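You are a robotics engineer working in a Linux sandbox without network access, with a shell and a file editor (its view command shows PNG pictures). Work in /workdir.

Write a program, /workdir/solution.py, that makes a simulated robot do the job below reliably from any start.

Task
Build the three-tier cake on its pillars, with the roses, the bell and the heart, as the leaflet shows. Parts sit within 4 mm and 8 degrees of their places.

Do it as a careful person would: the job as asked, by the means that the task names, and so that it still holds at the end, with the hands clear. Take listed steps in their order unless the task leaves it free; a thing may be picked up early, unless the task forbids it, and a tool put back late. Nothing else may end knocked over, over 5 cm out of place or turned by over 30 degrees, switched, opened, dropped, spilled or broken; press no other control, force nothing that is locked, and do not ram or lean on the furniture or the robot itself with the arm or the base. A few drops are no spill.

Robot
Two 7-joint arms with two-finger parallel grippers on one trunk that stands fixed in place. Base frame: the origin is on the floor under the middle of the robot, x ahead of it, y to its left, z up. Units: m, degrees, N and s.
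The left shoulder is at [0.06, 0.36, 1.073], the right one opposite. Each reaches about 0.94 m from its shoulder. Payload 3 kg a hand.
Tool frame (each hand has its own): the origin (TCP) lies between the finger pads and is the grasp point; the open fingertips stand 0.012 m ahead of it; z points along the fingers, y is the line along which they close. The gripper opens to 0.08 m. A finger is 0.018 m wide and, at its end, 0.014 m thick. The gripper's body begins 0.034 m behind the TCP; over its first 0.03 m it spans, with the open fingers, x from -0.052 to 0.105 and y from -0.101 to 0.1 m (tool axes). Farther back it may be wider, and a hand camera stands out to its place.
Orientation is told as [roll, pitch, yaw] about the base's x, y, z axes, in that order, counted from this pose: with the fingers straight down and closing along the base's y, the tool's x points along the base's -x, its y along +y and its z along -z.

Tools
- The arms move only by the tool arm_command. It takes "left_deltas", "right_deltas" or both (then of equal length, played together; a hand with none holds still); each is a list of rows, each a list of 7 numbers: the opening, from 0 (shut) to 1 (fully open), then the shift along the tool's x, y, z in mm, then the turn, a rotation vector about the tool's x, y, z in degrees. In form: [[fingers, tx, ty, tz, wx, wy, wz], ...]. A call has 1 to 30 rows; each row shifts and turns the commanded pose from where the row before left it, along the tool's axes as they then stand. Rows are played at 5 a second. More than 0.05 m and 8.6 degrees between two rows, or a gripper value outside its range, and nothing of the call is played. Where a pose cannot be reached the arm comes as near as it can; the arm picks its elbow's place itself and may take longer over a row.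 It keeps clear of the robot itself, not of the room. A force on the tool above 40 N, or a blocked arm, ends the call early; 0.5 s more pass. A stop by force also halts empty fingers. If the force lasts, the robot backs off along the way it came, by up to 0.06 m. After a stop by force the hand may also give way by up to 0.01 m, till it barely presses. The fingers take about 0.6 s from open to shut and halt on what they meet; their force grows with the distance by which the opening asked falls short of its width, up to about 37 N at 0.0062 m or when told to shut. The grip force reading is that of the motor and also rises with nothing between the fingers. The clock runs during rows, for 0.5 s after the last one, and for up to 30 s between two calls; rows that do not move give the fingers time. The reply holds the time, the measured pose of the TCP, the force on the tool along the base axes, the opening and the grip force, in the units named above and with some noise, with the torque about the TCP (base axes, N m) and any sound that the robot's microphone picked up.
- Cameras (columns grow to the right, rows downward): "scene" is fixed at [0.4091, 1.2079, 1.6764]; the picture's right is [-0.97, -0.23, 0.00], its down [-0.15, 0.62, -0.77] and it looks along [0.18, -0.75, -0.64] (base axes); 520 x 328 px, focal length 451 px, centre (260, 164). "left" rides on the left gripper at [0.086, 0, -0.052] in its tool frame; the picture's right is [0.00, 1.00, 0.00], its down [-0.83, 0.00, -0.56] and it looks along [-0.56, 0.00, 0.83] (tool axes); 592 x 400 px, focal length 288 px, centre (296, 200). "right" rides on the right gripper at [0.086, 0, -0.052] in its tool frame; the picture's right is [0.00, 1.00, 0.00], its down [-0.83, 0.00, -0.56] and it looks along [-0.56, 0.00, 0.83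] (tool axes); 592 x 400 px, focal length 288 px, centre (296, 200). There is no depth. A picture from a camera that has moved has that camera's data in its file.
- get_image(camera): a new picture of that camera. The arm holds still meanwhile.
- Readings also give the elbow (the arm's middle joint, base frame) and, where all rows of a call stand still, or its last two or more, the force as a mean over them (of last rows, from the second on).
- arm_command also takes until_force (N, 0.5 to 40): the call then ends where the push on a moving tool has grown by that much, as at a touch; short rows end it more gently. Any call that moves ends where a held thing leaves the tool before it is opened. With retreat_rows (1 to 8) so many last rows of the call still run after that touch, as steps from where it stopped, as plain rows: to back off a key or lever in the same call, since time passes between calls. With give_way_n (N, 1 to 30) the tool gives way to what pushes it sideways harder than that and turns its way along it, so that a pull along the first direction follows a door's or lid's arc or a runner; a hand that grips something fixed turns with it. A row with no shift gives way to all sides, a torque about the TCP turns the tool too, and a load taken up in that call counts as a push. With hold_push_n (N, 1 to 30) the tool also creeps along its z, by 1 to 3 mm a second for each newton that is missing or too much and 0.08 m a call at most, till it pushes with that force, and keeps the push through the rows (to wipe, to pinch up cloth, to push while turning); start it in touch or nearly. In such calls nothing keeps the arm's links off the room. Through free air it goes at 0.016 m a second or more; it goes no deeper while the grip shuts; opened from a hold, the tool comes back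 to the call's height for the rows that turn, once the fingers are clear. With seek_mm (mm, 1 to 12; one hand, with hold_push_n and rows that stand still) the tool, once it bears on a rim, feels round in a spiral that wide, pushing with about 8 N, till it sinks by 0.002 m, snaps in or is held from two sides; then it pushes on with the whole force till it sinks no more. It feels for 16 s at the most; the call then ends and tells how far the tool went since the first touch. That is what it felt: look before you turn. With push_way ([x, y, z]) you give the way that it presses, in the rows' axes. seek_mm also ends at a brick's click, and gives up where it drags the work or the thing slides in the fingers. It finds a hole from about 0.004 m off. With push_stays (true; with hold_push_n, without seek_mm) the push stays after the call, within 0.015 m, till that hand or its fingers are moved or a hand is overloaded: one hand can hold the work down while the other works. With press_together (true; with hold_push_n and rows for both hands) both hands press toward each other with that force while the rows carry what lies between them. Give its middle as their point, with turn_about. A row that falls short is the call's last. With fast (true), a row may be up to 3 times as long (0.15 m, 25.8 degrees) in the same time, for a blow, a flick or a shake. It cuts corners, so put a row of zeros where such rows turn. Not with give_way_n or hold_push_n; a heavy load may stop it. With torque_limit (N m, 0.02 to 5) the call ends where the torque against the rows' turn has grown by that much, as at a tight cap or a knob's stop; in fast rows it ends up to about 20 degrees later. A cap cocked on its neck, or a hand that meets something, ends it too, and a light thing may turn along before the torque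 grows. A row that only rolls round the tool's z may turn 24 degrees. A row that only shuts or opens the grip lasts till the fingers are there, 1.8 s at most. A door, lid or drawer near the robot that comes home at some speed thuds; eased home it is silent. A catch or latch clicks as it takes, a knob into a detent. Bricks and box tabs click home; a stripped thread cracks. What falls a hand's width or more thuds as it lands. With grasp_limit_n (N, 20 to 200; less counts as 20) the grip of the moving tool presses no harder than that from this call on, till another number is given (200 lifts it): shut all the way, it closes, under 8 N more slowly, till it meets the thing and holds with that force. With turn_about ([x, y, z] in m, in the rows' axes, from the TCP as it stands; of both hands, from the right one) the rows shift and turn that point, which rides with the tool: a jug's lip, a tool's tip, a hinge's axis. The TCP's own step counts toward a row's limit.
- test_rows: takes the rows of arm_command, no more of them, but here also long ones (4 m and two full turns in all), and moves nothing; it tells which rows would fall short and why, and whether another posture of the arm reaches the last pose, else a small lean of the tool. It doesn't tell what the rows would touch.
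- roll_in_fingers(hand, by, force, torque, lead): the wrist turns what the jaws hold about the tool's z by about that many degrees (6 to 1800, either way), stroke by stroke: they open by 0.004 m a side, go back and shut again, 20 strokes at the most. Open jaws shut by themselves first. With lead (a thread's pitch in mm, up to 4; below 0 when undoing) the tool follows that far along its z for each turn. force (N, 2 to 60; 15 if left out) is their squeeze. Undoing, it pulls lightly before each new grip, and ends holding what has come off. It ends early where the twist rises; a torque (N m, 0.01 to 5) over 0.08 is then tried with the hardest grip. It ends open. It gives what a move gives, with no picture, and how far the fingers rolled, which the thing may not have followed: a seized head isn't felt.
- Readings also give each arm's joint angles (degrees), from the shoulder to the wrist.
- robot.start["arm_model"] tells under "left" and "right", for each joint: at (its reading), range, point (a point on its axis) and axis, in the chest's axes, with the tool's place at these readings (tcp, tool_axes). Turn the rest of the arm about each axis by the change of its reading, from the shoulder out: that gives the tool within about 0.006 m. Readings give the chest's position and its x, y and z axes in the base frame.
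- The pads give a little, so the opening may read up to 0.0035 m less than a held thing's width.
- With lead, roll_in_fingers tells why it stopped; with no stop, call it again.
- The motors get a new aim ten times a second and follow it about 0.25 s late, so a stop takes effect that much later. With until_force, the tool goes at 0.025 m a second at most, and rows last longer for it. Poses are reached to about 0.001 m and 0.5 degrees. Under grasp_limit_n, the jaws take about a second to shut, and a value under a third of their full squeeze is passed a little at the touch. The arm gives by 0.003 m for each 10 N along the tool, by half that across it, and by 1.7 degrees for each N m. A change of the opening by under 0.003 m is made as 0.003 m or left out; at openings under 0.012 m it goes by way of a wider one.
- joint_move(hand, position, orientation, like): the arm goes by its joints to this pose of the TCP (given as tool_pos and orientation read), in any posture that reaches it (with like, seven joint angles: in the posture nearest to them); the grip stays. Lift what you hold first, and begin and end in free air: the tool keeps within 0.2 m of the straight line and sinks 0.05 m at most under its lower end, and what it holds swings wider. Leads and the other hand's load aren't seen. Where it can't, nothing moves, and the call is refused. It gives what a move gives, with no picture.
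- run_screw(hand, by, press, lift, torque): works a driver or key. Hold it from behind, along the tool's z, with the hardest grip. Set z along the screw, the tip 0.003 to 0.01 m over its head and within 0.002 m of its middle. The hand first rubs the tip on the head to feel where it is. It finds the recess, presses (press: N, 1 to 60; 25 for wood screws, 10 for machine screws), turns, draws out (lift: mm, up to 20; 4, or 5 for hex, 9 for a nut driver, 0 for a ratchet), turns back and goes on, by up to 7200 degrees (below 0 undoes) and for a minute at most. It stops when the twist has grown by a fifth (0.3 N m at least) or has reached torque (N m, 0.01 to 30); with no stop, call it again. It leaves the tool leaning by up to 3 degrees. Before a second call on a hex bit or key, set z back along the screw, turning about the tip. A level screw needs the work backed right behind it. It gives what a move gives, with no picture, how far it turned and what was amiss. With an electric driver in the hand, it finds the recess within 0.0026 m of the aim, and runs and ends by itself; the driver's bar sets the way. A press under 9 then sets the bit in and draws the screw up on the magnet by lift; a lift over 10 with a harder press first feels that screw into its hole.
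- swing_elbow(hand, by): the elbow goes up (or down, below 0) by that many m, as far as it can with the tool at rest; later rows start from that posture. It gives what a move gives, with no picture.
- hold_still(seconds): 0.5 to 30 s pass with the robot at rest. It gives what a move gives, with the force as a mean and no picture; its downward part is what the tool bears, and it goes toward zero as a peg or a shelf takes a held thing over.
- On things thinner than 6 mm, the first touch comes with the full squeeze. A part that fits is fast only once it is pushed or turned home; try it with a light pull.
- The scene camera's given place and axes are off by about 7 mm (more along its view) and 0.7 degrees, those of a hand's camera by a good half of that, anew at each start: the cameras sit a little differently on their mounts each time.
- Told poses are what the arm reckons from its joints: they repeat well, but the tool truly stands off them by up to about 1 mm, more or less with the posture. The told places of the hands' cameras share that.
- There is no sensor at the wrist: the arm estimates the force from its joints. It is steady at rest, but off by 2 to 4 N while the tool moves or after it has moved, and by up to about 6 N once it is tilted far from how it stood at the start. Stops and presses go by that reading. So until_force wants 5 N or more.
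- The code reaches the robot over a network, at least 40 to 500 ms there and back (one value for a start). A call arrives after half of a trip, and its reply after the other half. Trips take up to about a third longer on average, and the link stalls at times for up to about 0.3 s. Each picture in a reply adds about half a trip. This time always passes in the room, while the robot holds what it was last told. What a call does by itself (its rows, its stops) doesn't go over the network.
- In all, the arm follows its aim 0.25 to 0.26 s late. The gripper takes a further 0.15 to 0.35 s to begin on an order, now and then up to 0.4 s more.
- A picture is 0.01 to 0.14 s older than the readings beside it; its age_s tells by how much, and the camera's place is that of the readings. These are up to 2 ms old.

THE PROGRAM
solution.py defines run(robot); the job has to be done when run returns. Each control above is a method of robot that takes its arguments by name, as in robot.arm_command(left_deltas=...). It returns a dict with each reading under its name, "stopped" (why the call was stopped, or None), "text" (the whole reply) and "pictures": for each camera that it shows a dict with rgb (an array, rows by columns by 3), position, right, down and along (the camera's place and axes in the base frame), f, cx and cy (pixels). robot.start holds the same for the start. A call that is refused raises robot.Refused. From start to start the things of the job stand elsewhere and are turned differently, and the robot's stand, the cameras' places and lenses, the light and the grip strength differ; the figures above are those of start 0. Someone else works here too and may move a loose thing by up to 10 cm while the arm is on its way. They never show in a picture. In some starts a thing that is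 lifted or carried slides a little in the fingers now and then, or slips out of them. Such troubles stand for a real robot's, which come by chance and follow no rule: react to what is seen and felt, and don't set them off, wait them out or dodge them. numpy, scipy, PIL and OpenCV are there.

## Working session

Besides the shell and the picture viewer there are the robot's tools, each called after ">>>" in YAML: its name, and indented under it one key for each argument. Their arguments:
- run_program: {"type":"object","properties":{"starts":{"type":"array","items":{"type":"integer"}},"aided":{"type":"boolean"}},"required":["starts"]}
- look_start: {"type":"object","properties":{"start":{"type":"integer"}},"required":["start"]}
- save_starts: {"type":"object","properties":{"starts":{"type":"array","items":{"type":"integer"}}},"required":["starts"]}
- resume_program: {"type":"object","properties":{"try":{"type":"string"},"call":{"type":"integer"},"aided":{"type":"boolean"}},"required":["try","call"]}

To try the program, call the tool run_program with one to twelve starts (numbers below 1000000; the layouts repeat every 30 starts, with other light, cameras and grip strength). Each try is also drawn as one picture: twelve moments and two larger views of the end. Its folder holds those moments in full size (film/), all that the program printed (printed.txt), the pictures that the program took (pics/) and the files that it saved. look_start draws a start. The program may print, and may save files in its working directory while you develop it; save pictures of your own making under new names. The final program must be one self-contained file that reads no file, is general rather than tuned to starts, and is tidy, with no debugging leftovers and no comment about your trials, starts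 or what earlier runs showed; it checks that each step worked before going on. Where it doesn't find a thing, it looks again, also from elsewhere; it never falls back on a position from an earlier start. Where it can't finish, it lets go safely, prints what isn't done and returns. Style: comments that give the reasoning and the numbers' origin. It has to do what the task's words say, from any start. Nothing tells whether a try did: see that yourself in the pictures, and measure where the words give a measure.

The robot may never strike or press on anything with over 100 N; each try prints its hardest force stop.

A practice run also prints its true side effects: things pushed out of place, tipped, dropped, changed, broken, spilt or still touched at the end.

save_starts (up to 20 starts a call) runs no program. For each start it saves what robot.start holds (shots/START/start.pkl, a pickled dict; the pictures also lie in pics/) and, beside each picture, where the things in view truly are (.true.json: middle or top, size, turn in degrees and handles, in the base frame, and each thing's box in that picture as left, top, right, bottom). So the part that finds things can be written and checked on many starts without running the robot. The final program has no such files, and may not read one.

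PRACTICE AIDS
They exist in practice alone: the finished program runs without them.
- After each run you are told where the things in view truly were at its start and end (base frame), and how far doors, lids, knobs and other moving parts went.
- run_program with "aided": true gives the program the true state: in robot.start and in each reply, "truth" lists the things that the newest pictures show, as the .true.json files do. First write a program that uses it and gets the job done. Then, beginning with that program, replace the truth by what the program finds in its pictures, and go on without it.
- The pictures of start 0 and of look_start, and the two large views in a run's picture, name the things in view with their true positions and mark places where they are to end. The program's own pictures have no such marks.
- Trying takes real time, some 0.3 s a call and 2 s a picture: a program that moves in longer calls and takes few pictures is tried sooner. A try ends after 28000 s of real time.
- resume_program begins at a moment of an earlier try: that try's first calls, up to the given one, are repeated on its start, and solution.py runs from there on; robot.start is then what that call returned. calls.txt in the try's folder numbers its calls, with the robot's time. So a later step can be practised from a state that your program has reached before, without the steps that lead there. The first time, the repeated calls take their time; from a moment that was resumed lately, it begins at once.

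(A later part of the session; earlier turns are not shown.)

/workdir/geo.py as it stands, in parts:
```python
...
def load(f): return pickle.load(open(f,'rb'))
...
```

View /workdir/v/a.png

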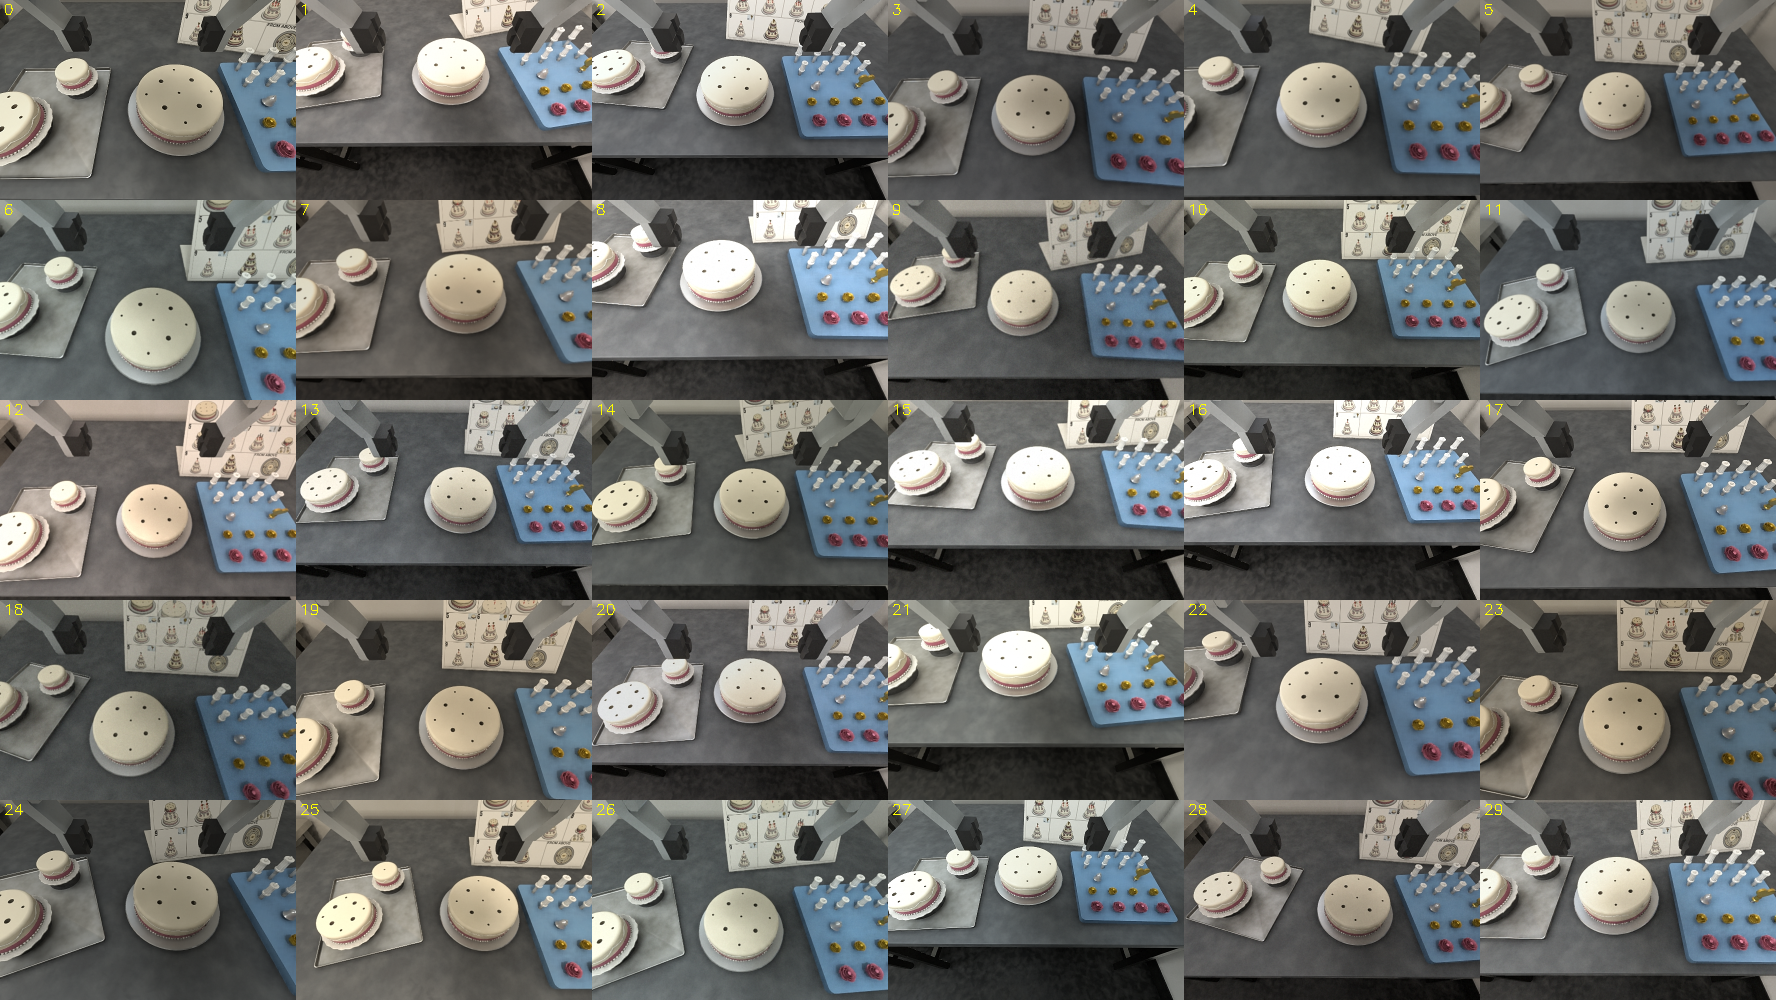

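```bash
mkdir -p /workdir/src && cd /workdir && cat > src/a_base.py <<'E'
"""Builds the three-tier pillar cake in the order of the leaflet.

The left hand sets all small parts and its camera does all measuring. A tier is too soft to be
squeezed, so both hands carry it on their open fingers. The foam with the parts and the tray with
the tiers stand partly out of reach: they are drawn nearer first and put back at the end.

Lengths are in m and angles in degrees. The sizes are those of the kit's parts; where the things
stand is found in the pictures.
"""
from collections import namedtuple
from itertools import combinations

import cv2
import numpy as np
from scipy.ndimage import map_coordinates
from scipy.optimize import least_squares
from scipy.spatial.transform import Rotation

UP = np.array([0.0, 0.0, 1.0])

# ---- The robot, from its description ----
FINGERS_DOWN = np.diag([-1.0, 1.0, -1.0])    # the tool's axes at orientation [0, 0, 0]
CAMERA_AT = np.array([0.086, 0.0, -0.052])   # a hand's camera, in the tool's frame
FULL_OPENING = 0.08
SHOULDER = {'left': np.array([0.06, 0.36]), 'right': np.array([0.06, -0.36])}

# ---- The kit ----
SMALL, LARGE, PINK, YELLOW = range(4)        # marks in a picture: 6 mm hole, 11 mm hole, roses


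def hole_pattern(pillar, rose, middle):
    """Rows of (x, y, mark) on a tier's top, the far holes first."""
    holes = [(x * pillar, y * pillar, LARGE) for x in (1, -1) for y in (1, -1)]
    holes += [(x * rose, y * rose, SMALL) for x, y in ((1, 0), (0, 1), (0, -1), (-1, 0))]
    return np.array(holes + [(0, 0, SMALL)] * middle)


BOTTOM_HOLES = hole_pattern(0.036, 0.072, True)
MIDDLE_HOLES = hole_pattern(0.0235, 0.0475, False)
BOTTOM_HEIGHT = 0.0665                       # from the table to the icing on top
BOARD_RADIUS = 0.12                          # the board under the bottom tier

# An upper tier: its height from feet to top, its plate's radius, where it stands on the tray, how
# far its feet stand over the tier below, and the opening of the fingers that carry it.
Tier = namedtuple('Tier', 'name height plate on_tray storey opening')
MIDDLE = Tier('middle tier', 0.0525, 0.078, (-0.0545, 0.0405), 0.035, 0.08)
TOP = Tier('top tier', 0.0485, 0.053, (0.0815, -0.0605), 0.0305, 0.07)
FEET = 0.007                                 # sockets under a plate, which take the pillars' pegs
PEG = 0.0055
RISER = 0.028                                # a tier's feet over the table while it is on the tray
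TRAY_HALF = np.array([0.1475, 0.1325])
TRAY_RIM = 0.012

FOAM_HALF = np.array([0.15, 0.12])
FOAM_HEIGHT = 0.02
FOAM_DEPTH = 0.016                           # of a stem in the foam
COLUMNS = (0.093, 0.031, -0.031, -0.093)

# A small part: its places in the foam, the hole that it takes, its width in the fingers, and,
# measured up from its tip, where it is gripped, where its top is and how deep it goes into a tier.
Part = namedtuple('Part', 'name slots hole width grip top depth')
LARGE_ROSE = Part('large rose', [(-0.116, y) for y in COLUMNS], SMALL, 0.030, 0.035, 0.043, 0.0225)
SMALL_ROSE = Part('small rose', [(-0.0587, y) for y in COLUMNS], SMALL, 0.022, 0.034, 0.040, 0.022)
BELL = Part('bell', [(-0.0007, 0.062)], SMALL, 0.0245, 0.032, 0.049, 0.0225)
HEART = Part('heart', [(-0.0007, -0.062)], SMALL, 0.005, 0.054, 0.073, 0.022)
SHORT_PILLAR = Part('short pillar', [(0.0572, y) for y in COLUMNS], LARGE, 0.017, 0.058, 0.072, 0.036)
LONG_PILLAR = Part('long pillar', [(0.1173, y) for y in COLUMNS], LARGE, 0.020, 0.074, 0.091, 0.0505)
PARTS = (LARGE_ROSE, SMALL_ROSE, BELL, HEART, SHORT_PILLAR, LONG_PILLAR)
SLOTS = np.array([(*slot, part.hole) for part in PARTS for slot in part.slots])
# Each slot shows either as a hole or, in the roses' rows, as a rose.
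FOAM_MARKS = np.vstack([SLOTS, [(*slot, PINK) for slot in LARGE_ROSE.slots],
                        [(*slot, YELLOW) for slot in SMALL_ROSE.slots]])
ROSE_MIDDLE = {PINK: 0.0335, YELLOW: 0.031}  # the middle of a rose's head over its tip


class Trouble(Exception):
    """A step did not work."""


# ---------------------------------------------------------------- geometry

def spin(axis, angle):
    return Rotation.from_euler(axis, angle, degrees=True).as_matrix()


def heading(angle):
    return spin('z', angle)[:, 0]


def upright(yaw, lean=0.0):
    """Tool axes with the fingers down, leaning forward (away from the camera) by `lean`."""
    return spin('z', yaw) @ FINGERS_DOWN @ spin('y', -lean)


def slanted(towards, pitch):
    """Tool axes with the camera on top and the fingers pointing `pitch` below level."""
    return upright(towards + 180, pitch - 90)


def wrapped(angle, period=360.0):
    return (angle + period / 2) % period - period / 2


def flat(vector):
    """A vector's level length."""
    return float(np.hypot(vector[0], vector[1]))


def at_height(point, z):
    return np.array([point[0], point[1], z])


class Place:
    """A level frame; calling it turns an offset in that frame into a point in the base frame."""

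    def __init__(self, at, yaw):
        self.at, self.yaw = np.array(at, float), float(yaw)

    def __call__(self, x=0.0, y=0.0, z=0.0):
        return self.at + spin('z', self.yaw) @ [x, y, z]

    def points(self, offsets):
        return self.at + np.asarray(offsets)[:, :2] @ spin('z', self.yaw)[:, :2].T

    def local(self, point):
        return spin('z', -self.yaw) @ (point - self.at)

    def towards(self, other, share):
        return Place(self.at + share * (other.at - self.at), self.yaw + share * (other.yaw - self.yaw))

    def gap(self, half, centre):
        """The distance from a rectangle of these half sizes, lying here, to a point."""
        return flat(np.maximum(np.abs(self.local(centre)[:2]) - half, 0))


E
cat > src/b_see.py <<'E'
# ---------------------------------------------------------------- seeing

class View:
    """A picture with its camera, corrected by `mount`: shift, rotation vector and focal factor."""

    def __init__(self, picture, mount):
        self.picture, self.rgb = picture, picture['rgb']
        u, _, vt = np.linalg.svd(np.array([picture[k] for k in ('right', 'down', 'along')]).T)
        self.at = np.array(picture['position']) + u @ vt @ mount[:3]
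        self.axes = u @ vt @ Rotation.from_rotvec(mount[3:6]).as_matrix()
        self.focal = picture['f'] * (1 + mount[6])
        self.middle = np.array([picture['cx'], picture['cy']]) - 0.5    # pixel centres are whole

    def pixels(self, points):
        seen = (points - self.at) @ self.axes
        return seen[..., :2] / np.maximum(seen[..., 2:], 1e-4) * self.focal + self.middle

    def shows(self, points, margin=3):
        pixels = self.pixels(points)
        return ((pixels > margin) & (pixels < np.array(self.rgb.shape[1::-1]) - margin)).all(-1)

    def to_level(self, points, z):
        """Slides points along their lines of sight to the height z."""
        sight = points - self.at
        return self.at + sight * (z - self.at[2]) / sight[..., 2:]

    def sample(self, image, points):
        pixels = self.pixels(points)
        return map_coordinates(image, [pixels[..., 1], pixels[..., 0]], order=1, mode='nearest')

    def plan(self, image, place, half, cell):
        """The image as if seen from straight above, on the level square about `place`.

        Rows run along the place's x. Also gives each cell's point; unseen cells are black.
        """
        steps = np.arange(-round(half / cell), round(half / cell) + 1) * cell
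        grid = place.at + steps[:, None, None] * heading(place.yaw) \
            + steps[None, :, None] * heading(place.yaw + 90)
        pixels = np.clip(self.pixels(grid), -10, 1e4).astype(np.float32)
        return cv2.remap(image, pixels[..., 0], pixels[..., 1], cv2.INTER_LINEAR), grid

    def brightness(self):
        return self.rgb.astype(np.float32).mean(2)

    def colour(self, mark):
        """Where the picture is pink, yellow or (for None) blue, in any of the light's casts."""
        soft = cv2.GaussianBlur(self.rgb.astype(np.float32), (0, 0), 0.7)
        hue, saturation, value = cv2.split(cv2.cvtColor(soft, cv2.COLOR_RGB2HSV))
        middle, spread, least = {PINK: (345, 25, 0.25), YELLOW: (45, 22, 0.45), None: (208, 22, 0.2)}[mark]
        return ((abs(wrapped(hue - middle)) < spread) & (saturation > least) & (value > 14)).astype(np.float32)


def blobs(mask, grid, smallest, largest):
    """The centres and radii of the roundish patches in a plan's mask."""
    cell = flat(grid[1, 0] - grid[0, 0])
    count, labels, stats, _ = cv2.connectedComponentsWithStats(mask.astype(np.uint8))
    for label in range(1, count):
        left, top, width, height, area = stats[label]
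        radius = cell * np.sqrt(area / np.pi)
        if smallest < radius < largest and area > 0.45 * max(width, height) ** 2:
            box = np.s_[top:top + height, left:left + width]
            yield grid[box][labels[box] == label].mean(0), radius


def trace_rim(view, brightness, centre, radius):
    """Fits a circle to a dark patch's rim. None unless that is round, as an unhidden hole's is."""
    angles = np.radians(np.arange(0, 360, 12))
    spokes = np.c_[np.cos(angles), np.sin(angles), 0 * angles]
    pixel = np.linalg.norm(centre - view.at) / view.focal
    terms = np.c_[spokes[:, :2], np.ones(len(spokes))]
    for _ in range(3):
        band = 0.0007 + 2 * pixel
        radii = np.linspace(max(radius - band, 0.3 * radius), radius + band, 40)
        rise = np.diff(view.sample(brightness, centre + spokes[:, None] * radii[:, None]), axis=1)
        weight = np.maximum(rise, 0) ** 2 + 1e-9
        rim = weight @ (radii[1:] + radii[:-1]) / 2 / weight.sum(1)
        fit = np.linalg.lstsq(terms, rim, rcond=None)[0]
        centre, radius = centre + [fit[0], fit[1], 0], fit[2]
    if np.std(terms @ fit - rim) < 0.0001 + 0.25 * pixel and view.shows(centre + spokes * radius).all():
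        return centre, radius
    return None


def find_holes(view, around, half):
    """Rows of (x, y, z, mark, radius) for the holes in a level surface through `around`."""
    brightness = view.brightness()
    plan, grid = view.plan(brightness, Place(around, 0), half, 0.0006)
    # Closing over 17 mm fills the holes but keeps the soft, wide shadows of the hand.
    ground = cv2.morphologyEx(cv2.GaussianBlur(plan, (0, 0), 1), cv2.MORPH_CLOSE, np.ones((29, 29)))
    holes = []
    for centre, radius in blobs((plan < 0.7 * ground) & (ground > 45), grid, 0.0015, 0.008):
        rim = trace_rim(view, brightness, centre, radius)
        if rim and 0.002 < rim[1] < 0.007:
            holes.append((*rim[0], SMALL if rim[1] < 0.0042 else LARGE, rim[1]))
    return np.array(holes).reshape(-1, 5)


def find_roses(view, around, half):
    """Rows like those of find_holes for the heads of roses whose tips are at the height of `around`."""
    roses = []
    for mark, part in ((PINK, LARGE_ROSE), (YELLOW, SMALL_ROSE)):
        plan, grid = view.plan(view.colour(mark), Place(around + UP * ROSE_MIDDLE[mark], 0), half, 0.0008)
        solid = cv2.morphologyEx((plan > 0.5).astype(np.uint8), cv2.MORPH_CLOSE, np.ones((5, 5)))
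        for centre, radius in blobs(solid, grid, 0.42 * part.width, 0.68 * part.width):
            if view.shows(Place(centre, 0).points(radius * np.r_[np.eye(2), -np.eye(2)]), 0).all():
                roses.append((*centre, mark, radius))
    return np.array(roses).reshape(-1, 5)


Match = namedtuple('Match', 'place seen known error')


def matches(marks, pattern, z, slack):
    """Every way to lay the pattern on two or more of the marks, those with the most marks first."""
    seen, known = marks[:, 0] + 1j * marks[:, 1], pattern[:, 0] + 1j * pattern[:, 1]
    alike = marks[:, 3, None] == pattern[:, 2]
    spans = known[None] - known[:, None]
    found = {}
    for i, j in combinations(range(len(seen)), 2):
        span = seen[j] - seen[i]
        fitting = np.outer(alike[i], alike[j]) & (abs(abs(spans) - abs(span)) < slack) & (spans != 0)
        for a, b in np.argwhere(fitting):
            laid = (known - (known[a] + known[b]) / 2) * np.exp(1j * np.angle(span / spans[a, b]))
            pairs = np.argwhere(alike & (abs(laid + (seen[i] + seen[j]) / 2 - seen[:, None]) < slack))
            found[pairs.tobytes()] = pairs.T
    result = []
    for which, whose in found.values():
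        p, q = seen[which], known[whose]
        turn = np.exp(1j * np.angle(np.vdot(q - q.mean(), p - p.mean())))
        centre = p.mean() - turn * q.mean()
        place = Place([centre.real, centre.imag, z], np.angle(turn, deg=True))
        result.append(Match(place, marks[which, :3], pattern[whose], np.std(centre + turn * q - p)))
    return sorted(result, key=lambda match: (-len(match.seen), match.error))


def match_tier(view, pattern, near, half, least):
    """The tier's holes in a view. They repeat every 90 degrees: takes the turn nearest to `near`."""
    for match in matches(find_holes(view, near.at, half), pattern, near.at[2], 0.004):
        match.place.yaw = near.yaw + wrapped(match.place.yaw - near.yaw)
        if len(match.seen) >= least and abs(match.place.yaw - near.yaw) <= 45:
            return match
    return None


def tier_in_space(view, match):
    """The place of a tier's top and its upward axis, from the perspective of its holes alone."""
    pixels = view.pixels(match.seen)

    def misfit(guess):
        axes = Rotation.from_euler('zxy', guess[3:], degrees=True).as_matrix()
        points = guess[:3] / 1000 + match.known[:, :2] @ axes[:, :2].T
        return np.r_[(view.pixels(points) - pixels).ravel(), 0.03 * guess[4:]]    # near level

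    fit = least_squares(misfit, np.r_[match.place.at * 1000, match.place.yaw, 0, 0]).x
    return Place(fit[:3] / 1000, fit[3]), Rotation.from_euler('zxy', fit[3:], degrees=True).apply(UP)


def calibrate(sightings, bottom):
    """The camera's mount and the bottom tier's place that explain the holes in all views best."""
    def misfit(guess):
        place = Place(guess[7:10], np.degrees(guess[10]))
        errors = [(View(view.picture, guess[:7]).pixels(place.points(match.known))
                   - view.pixels(match.seen)).ravel() for view, match in sightings]
        # A hand's camera is told to sit within about 4 mm and 0.4 degrees; 0.4 px is the noise.
        return np.concatenate(errors + [0.4 * guess[:7] / ([0.004] * 3 + [0.007] * 3 + [0.005])])

    fit = least_squares(misfit, np.r_[np.zeros(7), bottom.at, np.radians(bottom.yaw)], x_scale=0.01)
    return fit.x[:7], Place(fit.x[7:10], np.degrees(fit.x[10])), np.sqrt(np.mean(fit.fun ** 2))


def match_foam(view, near, half):
    """The foam's place from its roses and empty holes, or None."""
    marks = np.vstack([find_holes(view, near.at, half), find_roses(view, near.at - UP * FOAM_DEPTH, half)])
    blue = view.colour(None)
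    # The marks lie on an even grid, so a match may be off by a row or a column. The right one has
    # blue just inside the foam's outline and none well outside it.
    square = np.array([(x, y) for x in np.linspace(-1, 1, 9) for y in np.linspace(-1, 1, 9)])
    square = square[abs(square).max(1) == 1]
    best, found = 0, None
    for match in matches(marks, FOAM_MARKS, near.at[2], 0.0035)[:40]:
        inside, outside = (match.place.points(square * (FOAM_HALF + rim)) for rim in (-0.012, 0.03))
        agree = view.sample(blue, inside)[view.shows(inside)].sum() \
            - view.sample(blue, outside)[view.shows(outside)].sum()
        if len(match.seen) >= 5 and agree >= 8 and len(match.seen) + agree > best:
            best, found = len(match.seen) + agree, match
    return found


def find_table_edge(view, near):
    """The x of the table's front edge, where the grey top gives way to the dark floor, or None."""
    plan, grid = view.plan(view.brightness(), Place(near, 0), 0.12, 0.001)
    strip = plan[:, 80:160]
    level = np.log(np.median(strip, axis=1) + 1)
    seen = (strip > 0).all(1)
    drops = [(np.median(level[i + 4:i + 24]) - np.median(level[i - 24:i - 4]), i)
             for i in range(24, len(level) - 24) if seen[i - 24:i + 24].all()]
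    if not drops or max(drops)[0] < 0.35:
        return None
    rows = np.array([i for drop, i in drops if drop > 0.8 * max(drops)[0]])
    return grid[rows[np.argmax(level[rows + 1] - level[rows - 1])], 0, 0]


def find_tray(view, near, reach, turn):
    """The tray's place within `reach` and `turn` of `near`, by the bright line of its rim, or None."""
    brightness = np.log(view.brightness() + 10)

    def best(around, yaw, reach, cell):
        plan, grid = view.plan(brightness, Place(around, yaw), TRAY_HALF[0] + reach + 0.01, cell)
        middle, spread = len(plan) // 2, round(reach / cell)
        sides = np.round((TRAY_HALF - 0.0013) / cell).astype(int)    # the wall is 2.6 mm thick
        score = []
        for axis in (0, 1):
            image = plan if axis == 0 else plan.T
            # A line that is brighter than what lies 4 mm to both sides of it.
            beside = np.maximum(*(np.roll(image, way * round(0.004 / cell), 0) for way in (1, -1)))
            line = cv2.blur(np.clip(image - beside, 0, 0.3), (2 * sides[1 - axis] - round(0.02 / cell) | 1, 1))
            for way in (1, -1):
                side = np.roll(line, way * sides[axis], 0)[(slice(middle - spread, middle + spread + 1),) * 2]
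                score.append(side if axis == 0 else side.T)
        total = np.sqrt(np.maximum(score, 0)).mean(0) ** 2    # four faint sides beat one bright one
        i, j = np.unravel_index(np.argmax(total), total.shape)
        return total[i, j], yaw, grid[middle - spread + i, middle - spread + j]

    def search(around, yaws, reach, cell):
        return max((best(around, yaw, reach, cell) for yaw in yaws), key=lambda found: found[0])

    _, yaw, centre = search(near.at, near.yaw + np.arange(-turn, turn + 0.1, 1.0), reach, 0.002)
    score, yaw, centre = search(centre, yaw + np.arange(-1.2, 1.3, 0.2), 0.004, 0.001)
    find_tray.score = score
    return Place(centre, yaw) if score > 0.04 else None


E
cat > t9.py <<'E'
import pickle,json,time
exec(open('src/a_base.py').read()+open('src/b_see.py').read())
lay=pickle.load(open('lay.pkl','rb'))
for i in range(30):
    s=pickle.load(open(f'shots/{i}/start.pkl','rb')); v=View(s['pictures']['left'],np.zeros(7)); t=time.time()
    m=match_tier(v,BOTTOM_HOLES,Place([0.7,0.2,0.8065],0),0.3,5); C=lay[i]['C']
    o=f'{i} '+(f'n{len(m.seen)} {((m.place.at-C[0])[:2]*1000).round()} {m.place.yaw-C[1]:.1f}' if m else 'none')
    e=find_table_edge(v,np.array([0.52,0.2,0.74])); o+=f' edge {e and round(e,3)}'
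    for c in ('left','right'):
        f=match_foam(View(s['pictures'][c],np.zeros(7)),Place([0.7,-0.1,0.76],0),0.3)
        o+=f' | {len(f.seen)} {f.place.at[:2].round(3)} {f.place.yaw:.1f} e{f.error*1000:.1f}' if f else ' | -'
    M=Place(lay[i]['M'][0],lay[i]['M'][1]); tc=M(0.0545,-0.0405); tc[2]=0.752
    r=find_tray(v,Place(tc+[0.02,-0.02,0],0),0.06,25); o+=f' tray {find_tray.score:.3f}'+(f' {((r.at-tc)[:2]*1000).round()} {r.yaw-M.yaw:.1f}' if r else '')
    print(o,round(time.time()-t,1))
E
python3 t9.py
```

```text
0 n9 [2. 2.] 0.1 edge 0.602 | - | 8 [ 0.714 -0.106] 1.6 e0.5 tray 0.084 [ 2. -2.] -0.2 0.7
1 n9 [ 9. -2.] -0.2 edge 0.512 | - | 8 [ 0.718 -0.132] 8.9 e0.6 tray 0.068 [1. 1.] -0.2 0.6
2 n9 [ 4. -1.] -0.0 edge 0.514 | 7 [ 0.713 -0.095] 0.8 e1.0 | 8 [ 0.709 -0.084] 1.2 e1.1 tray 0.046 [-2.  4.] 2.0 0.6
3 n9 [ 2. -2.] -0.2 edge None | 5 [ 0.731 -0.095] -4.2 e0.3 | 8 [ 0.728 -0.093] -4.0 e0.9 tray 0.041 [0. 0.] -2.0 0.7
4 n9 [1. 4.] -0.1 edge 0.613 | 5 [ 0.708 -0.093] -0.8 e0.5 | 8 [ 0.7   -0.099] -1.6 e0.6 tray 0.020 0.6
5 n9 [2. 0.] 0.2 edge 0.517 | 8 [ 0.736 -0.127] 3.1 e0.5 | 8 [ 0.733 -0.124] 3.0 e1.0 tray 0.047 [-6.  2.] 0.6 0.6
6 n9 [1. 0.] 0.2 edge 0.599 | - | 8 [ 0.714 -0.115] -2.4 e0.8 tray 0.047 [-3.  1.] 2.2 0.6
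7 n8 [14. -8.] 0.3 edge 0.52 | - | 8 [ 0.699 -0.125] 4.1 e0.7 tray 0.044 [ 0. 10.] 0.4 0.7
8 n9 [9. 4.] 0.5 edge 0.518 | 5 [ 0.715 -0.13 ] -0.7 e1.0 | 8 [ 0.711 -0.131] -0.8 e1.0 tray 0.040 0.6
9 n9 [-2.  2.] -0.2 edge 0.515 | 7 [ 0.711 -0.131] -3.0 e0.5 | 8 [ 0.71  -0.136] -3.3 e0.9 tray 0.046 [-4.  3.] -0.2 0.6
10 n9 [ 2. -1.] -0.6 edge 0.518 | 7 [ 0.736 -0.14 ] -0.6 e0.5 | 8 [ 0.741 -0.135] -0.2 e1.3 tray 0.035 0.7
11 n9 [ 5. -7.] -0.1 edge 0.539 | - | 9 [ 0.7   -0.125] 1.3 e1.4 tray 0.040 0.6
12 n9 [1. 6.] -0.1 edge 0.615 | 6 [ 0.726 -0.06 ] 0.9 e1.4 | 8 [ 0.72 -0.07] 1.1 e1.5 tray 0.036 0.6
13 n9 [-1. -1.] -0.2 edge 0.52 | 6 [ 0.727 -0.095] 1.5 e1.9 | 8 [ 0.726 -0.1  ] 1.7 e0.7 tray 0.094 [ 1. -8.] -0.6 0.7
14 n9 [-11.   1.] 0.3 edge 0.514 | 5 [ 0.722 -0.057] -0.8 e2.0 | 8 [ 0.734 -0.065] -1.2 e1.1 tray 0.046 [-9. -9.] 2.2 0.6
15 n8 [11.  5.] -0.7 edge 0.519 | 5 [ 0.719 -0.148] -4.2 e0.6 | 8 [ 0.71  -0.154] -3.7 e1.2 tray 0.027 0.7
16 n8 [-2.  5.] -0.3 edge 0.512 | 6 [ 0.725 -0.125] 1.5 e1.6 | 8 [ 0.727 -0.136] 1.9 e1.0 tray 0.051 [-2. 10.] -1.2 0.7
17 n9 [1. 0.] 0.1 edge 0.524 | 5 [ 0.707 -0.119] 3.8 e0.3 | 8 [ 0.7   -0.122] 3.9 e0.7 tray 0.040 [-4. -2.] 1.6 0.6
18 n9 [-2.  5.] 0.2 edge 0.61 | - | 9 [ 0.699 -0.125] 5.0 e0.7 tray 0.057 [-1. 17.] -0.2 0.6
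19 n9 [-6. -1.] -0.4 edge 0.61 | - | 8 [ 0.717 -0.116] -1.7 e0.5 tray 0.036 0.7
20 n9 [-2. -4.] -0.4 edge 0.517 | 5 [ 0.695 -0.099] -0.9 e0.7 | 8 [ 0.696 -0.1  ] -0.9 e0.6 tray 0.049 [-0. -6.] 0.0 0.6
21 n9 [ 6. -1.] -0.3 edge 0.513 | 7 [ 0.722 -0.111] 5.9 e1.0 | 5 [ 0.716 -0.105] 5.9 e2.1 tray 0.033 0.7
22 n9 [-3.  0.] 0.5 edge None | - | 8 [ 0.717 -0.108] 3.5 e0.6 tray 0.032 0.9
23 n9 [3. 3.] 0.5 edge 0.616 | - | 8 [ 0.715 -0.103] 3.6 e0.8 tray 0.067 [-2. 13.] 0.8 0.7
24 n9 [4. 1.] -0.1 edge None | - | 8 [ 0.698 -0.104] 6.6 e1.7 tray 0.034 0.7
25 n9 [-3.  2.] -0.0 edge None | - | 8 [ 0.717 -0.096] 0.2 e1.3 tray 0.077 [-4. -0.] 0.2 0.7
26 n9 [-0. -2.] -0.7 edge 0.615 | - | 8 [ 0.723 -0.118] 4.8 e0.7 tray 0.055 [ 2. -7.] -0.4 0.7
27 n9 [7. 0.] -0.2 edge 0.522 | 8 [ 0.739 -0.094] -1.3 e1.0 | 8 [ 0.736 -0.097] -1.1 e1.2 tray 0.099 [ 7. -4.] -0.4 0.7
28 n9 [-2. -4.] -0.0 edge 0.514 | - | 8 [ 0.706 -0.114] 3.7 e1.1 tray 0.045 [-4. -0.] 2.0 0.8
29 n9 [-0.  2.] 0.1 edge 0.518 | 5 [ 0.691 -0.104] -0.6 e0.5 | 8 [ 0.688 -0.105] -0.5 e0.8 tray 0.064 [-1. -1.] -0.4 0.7
```

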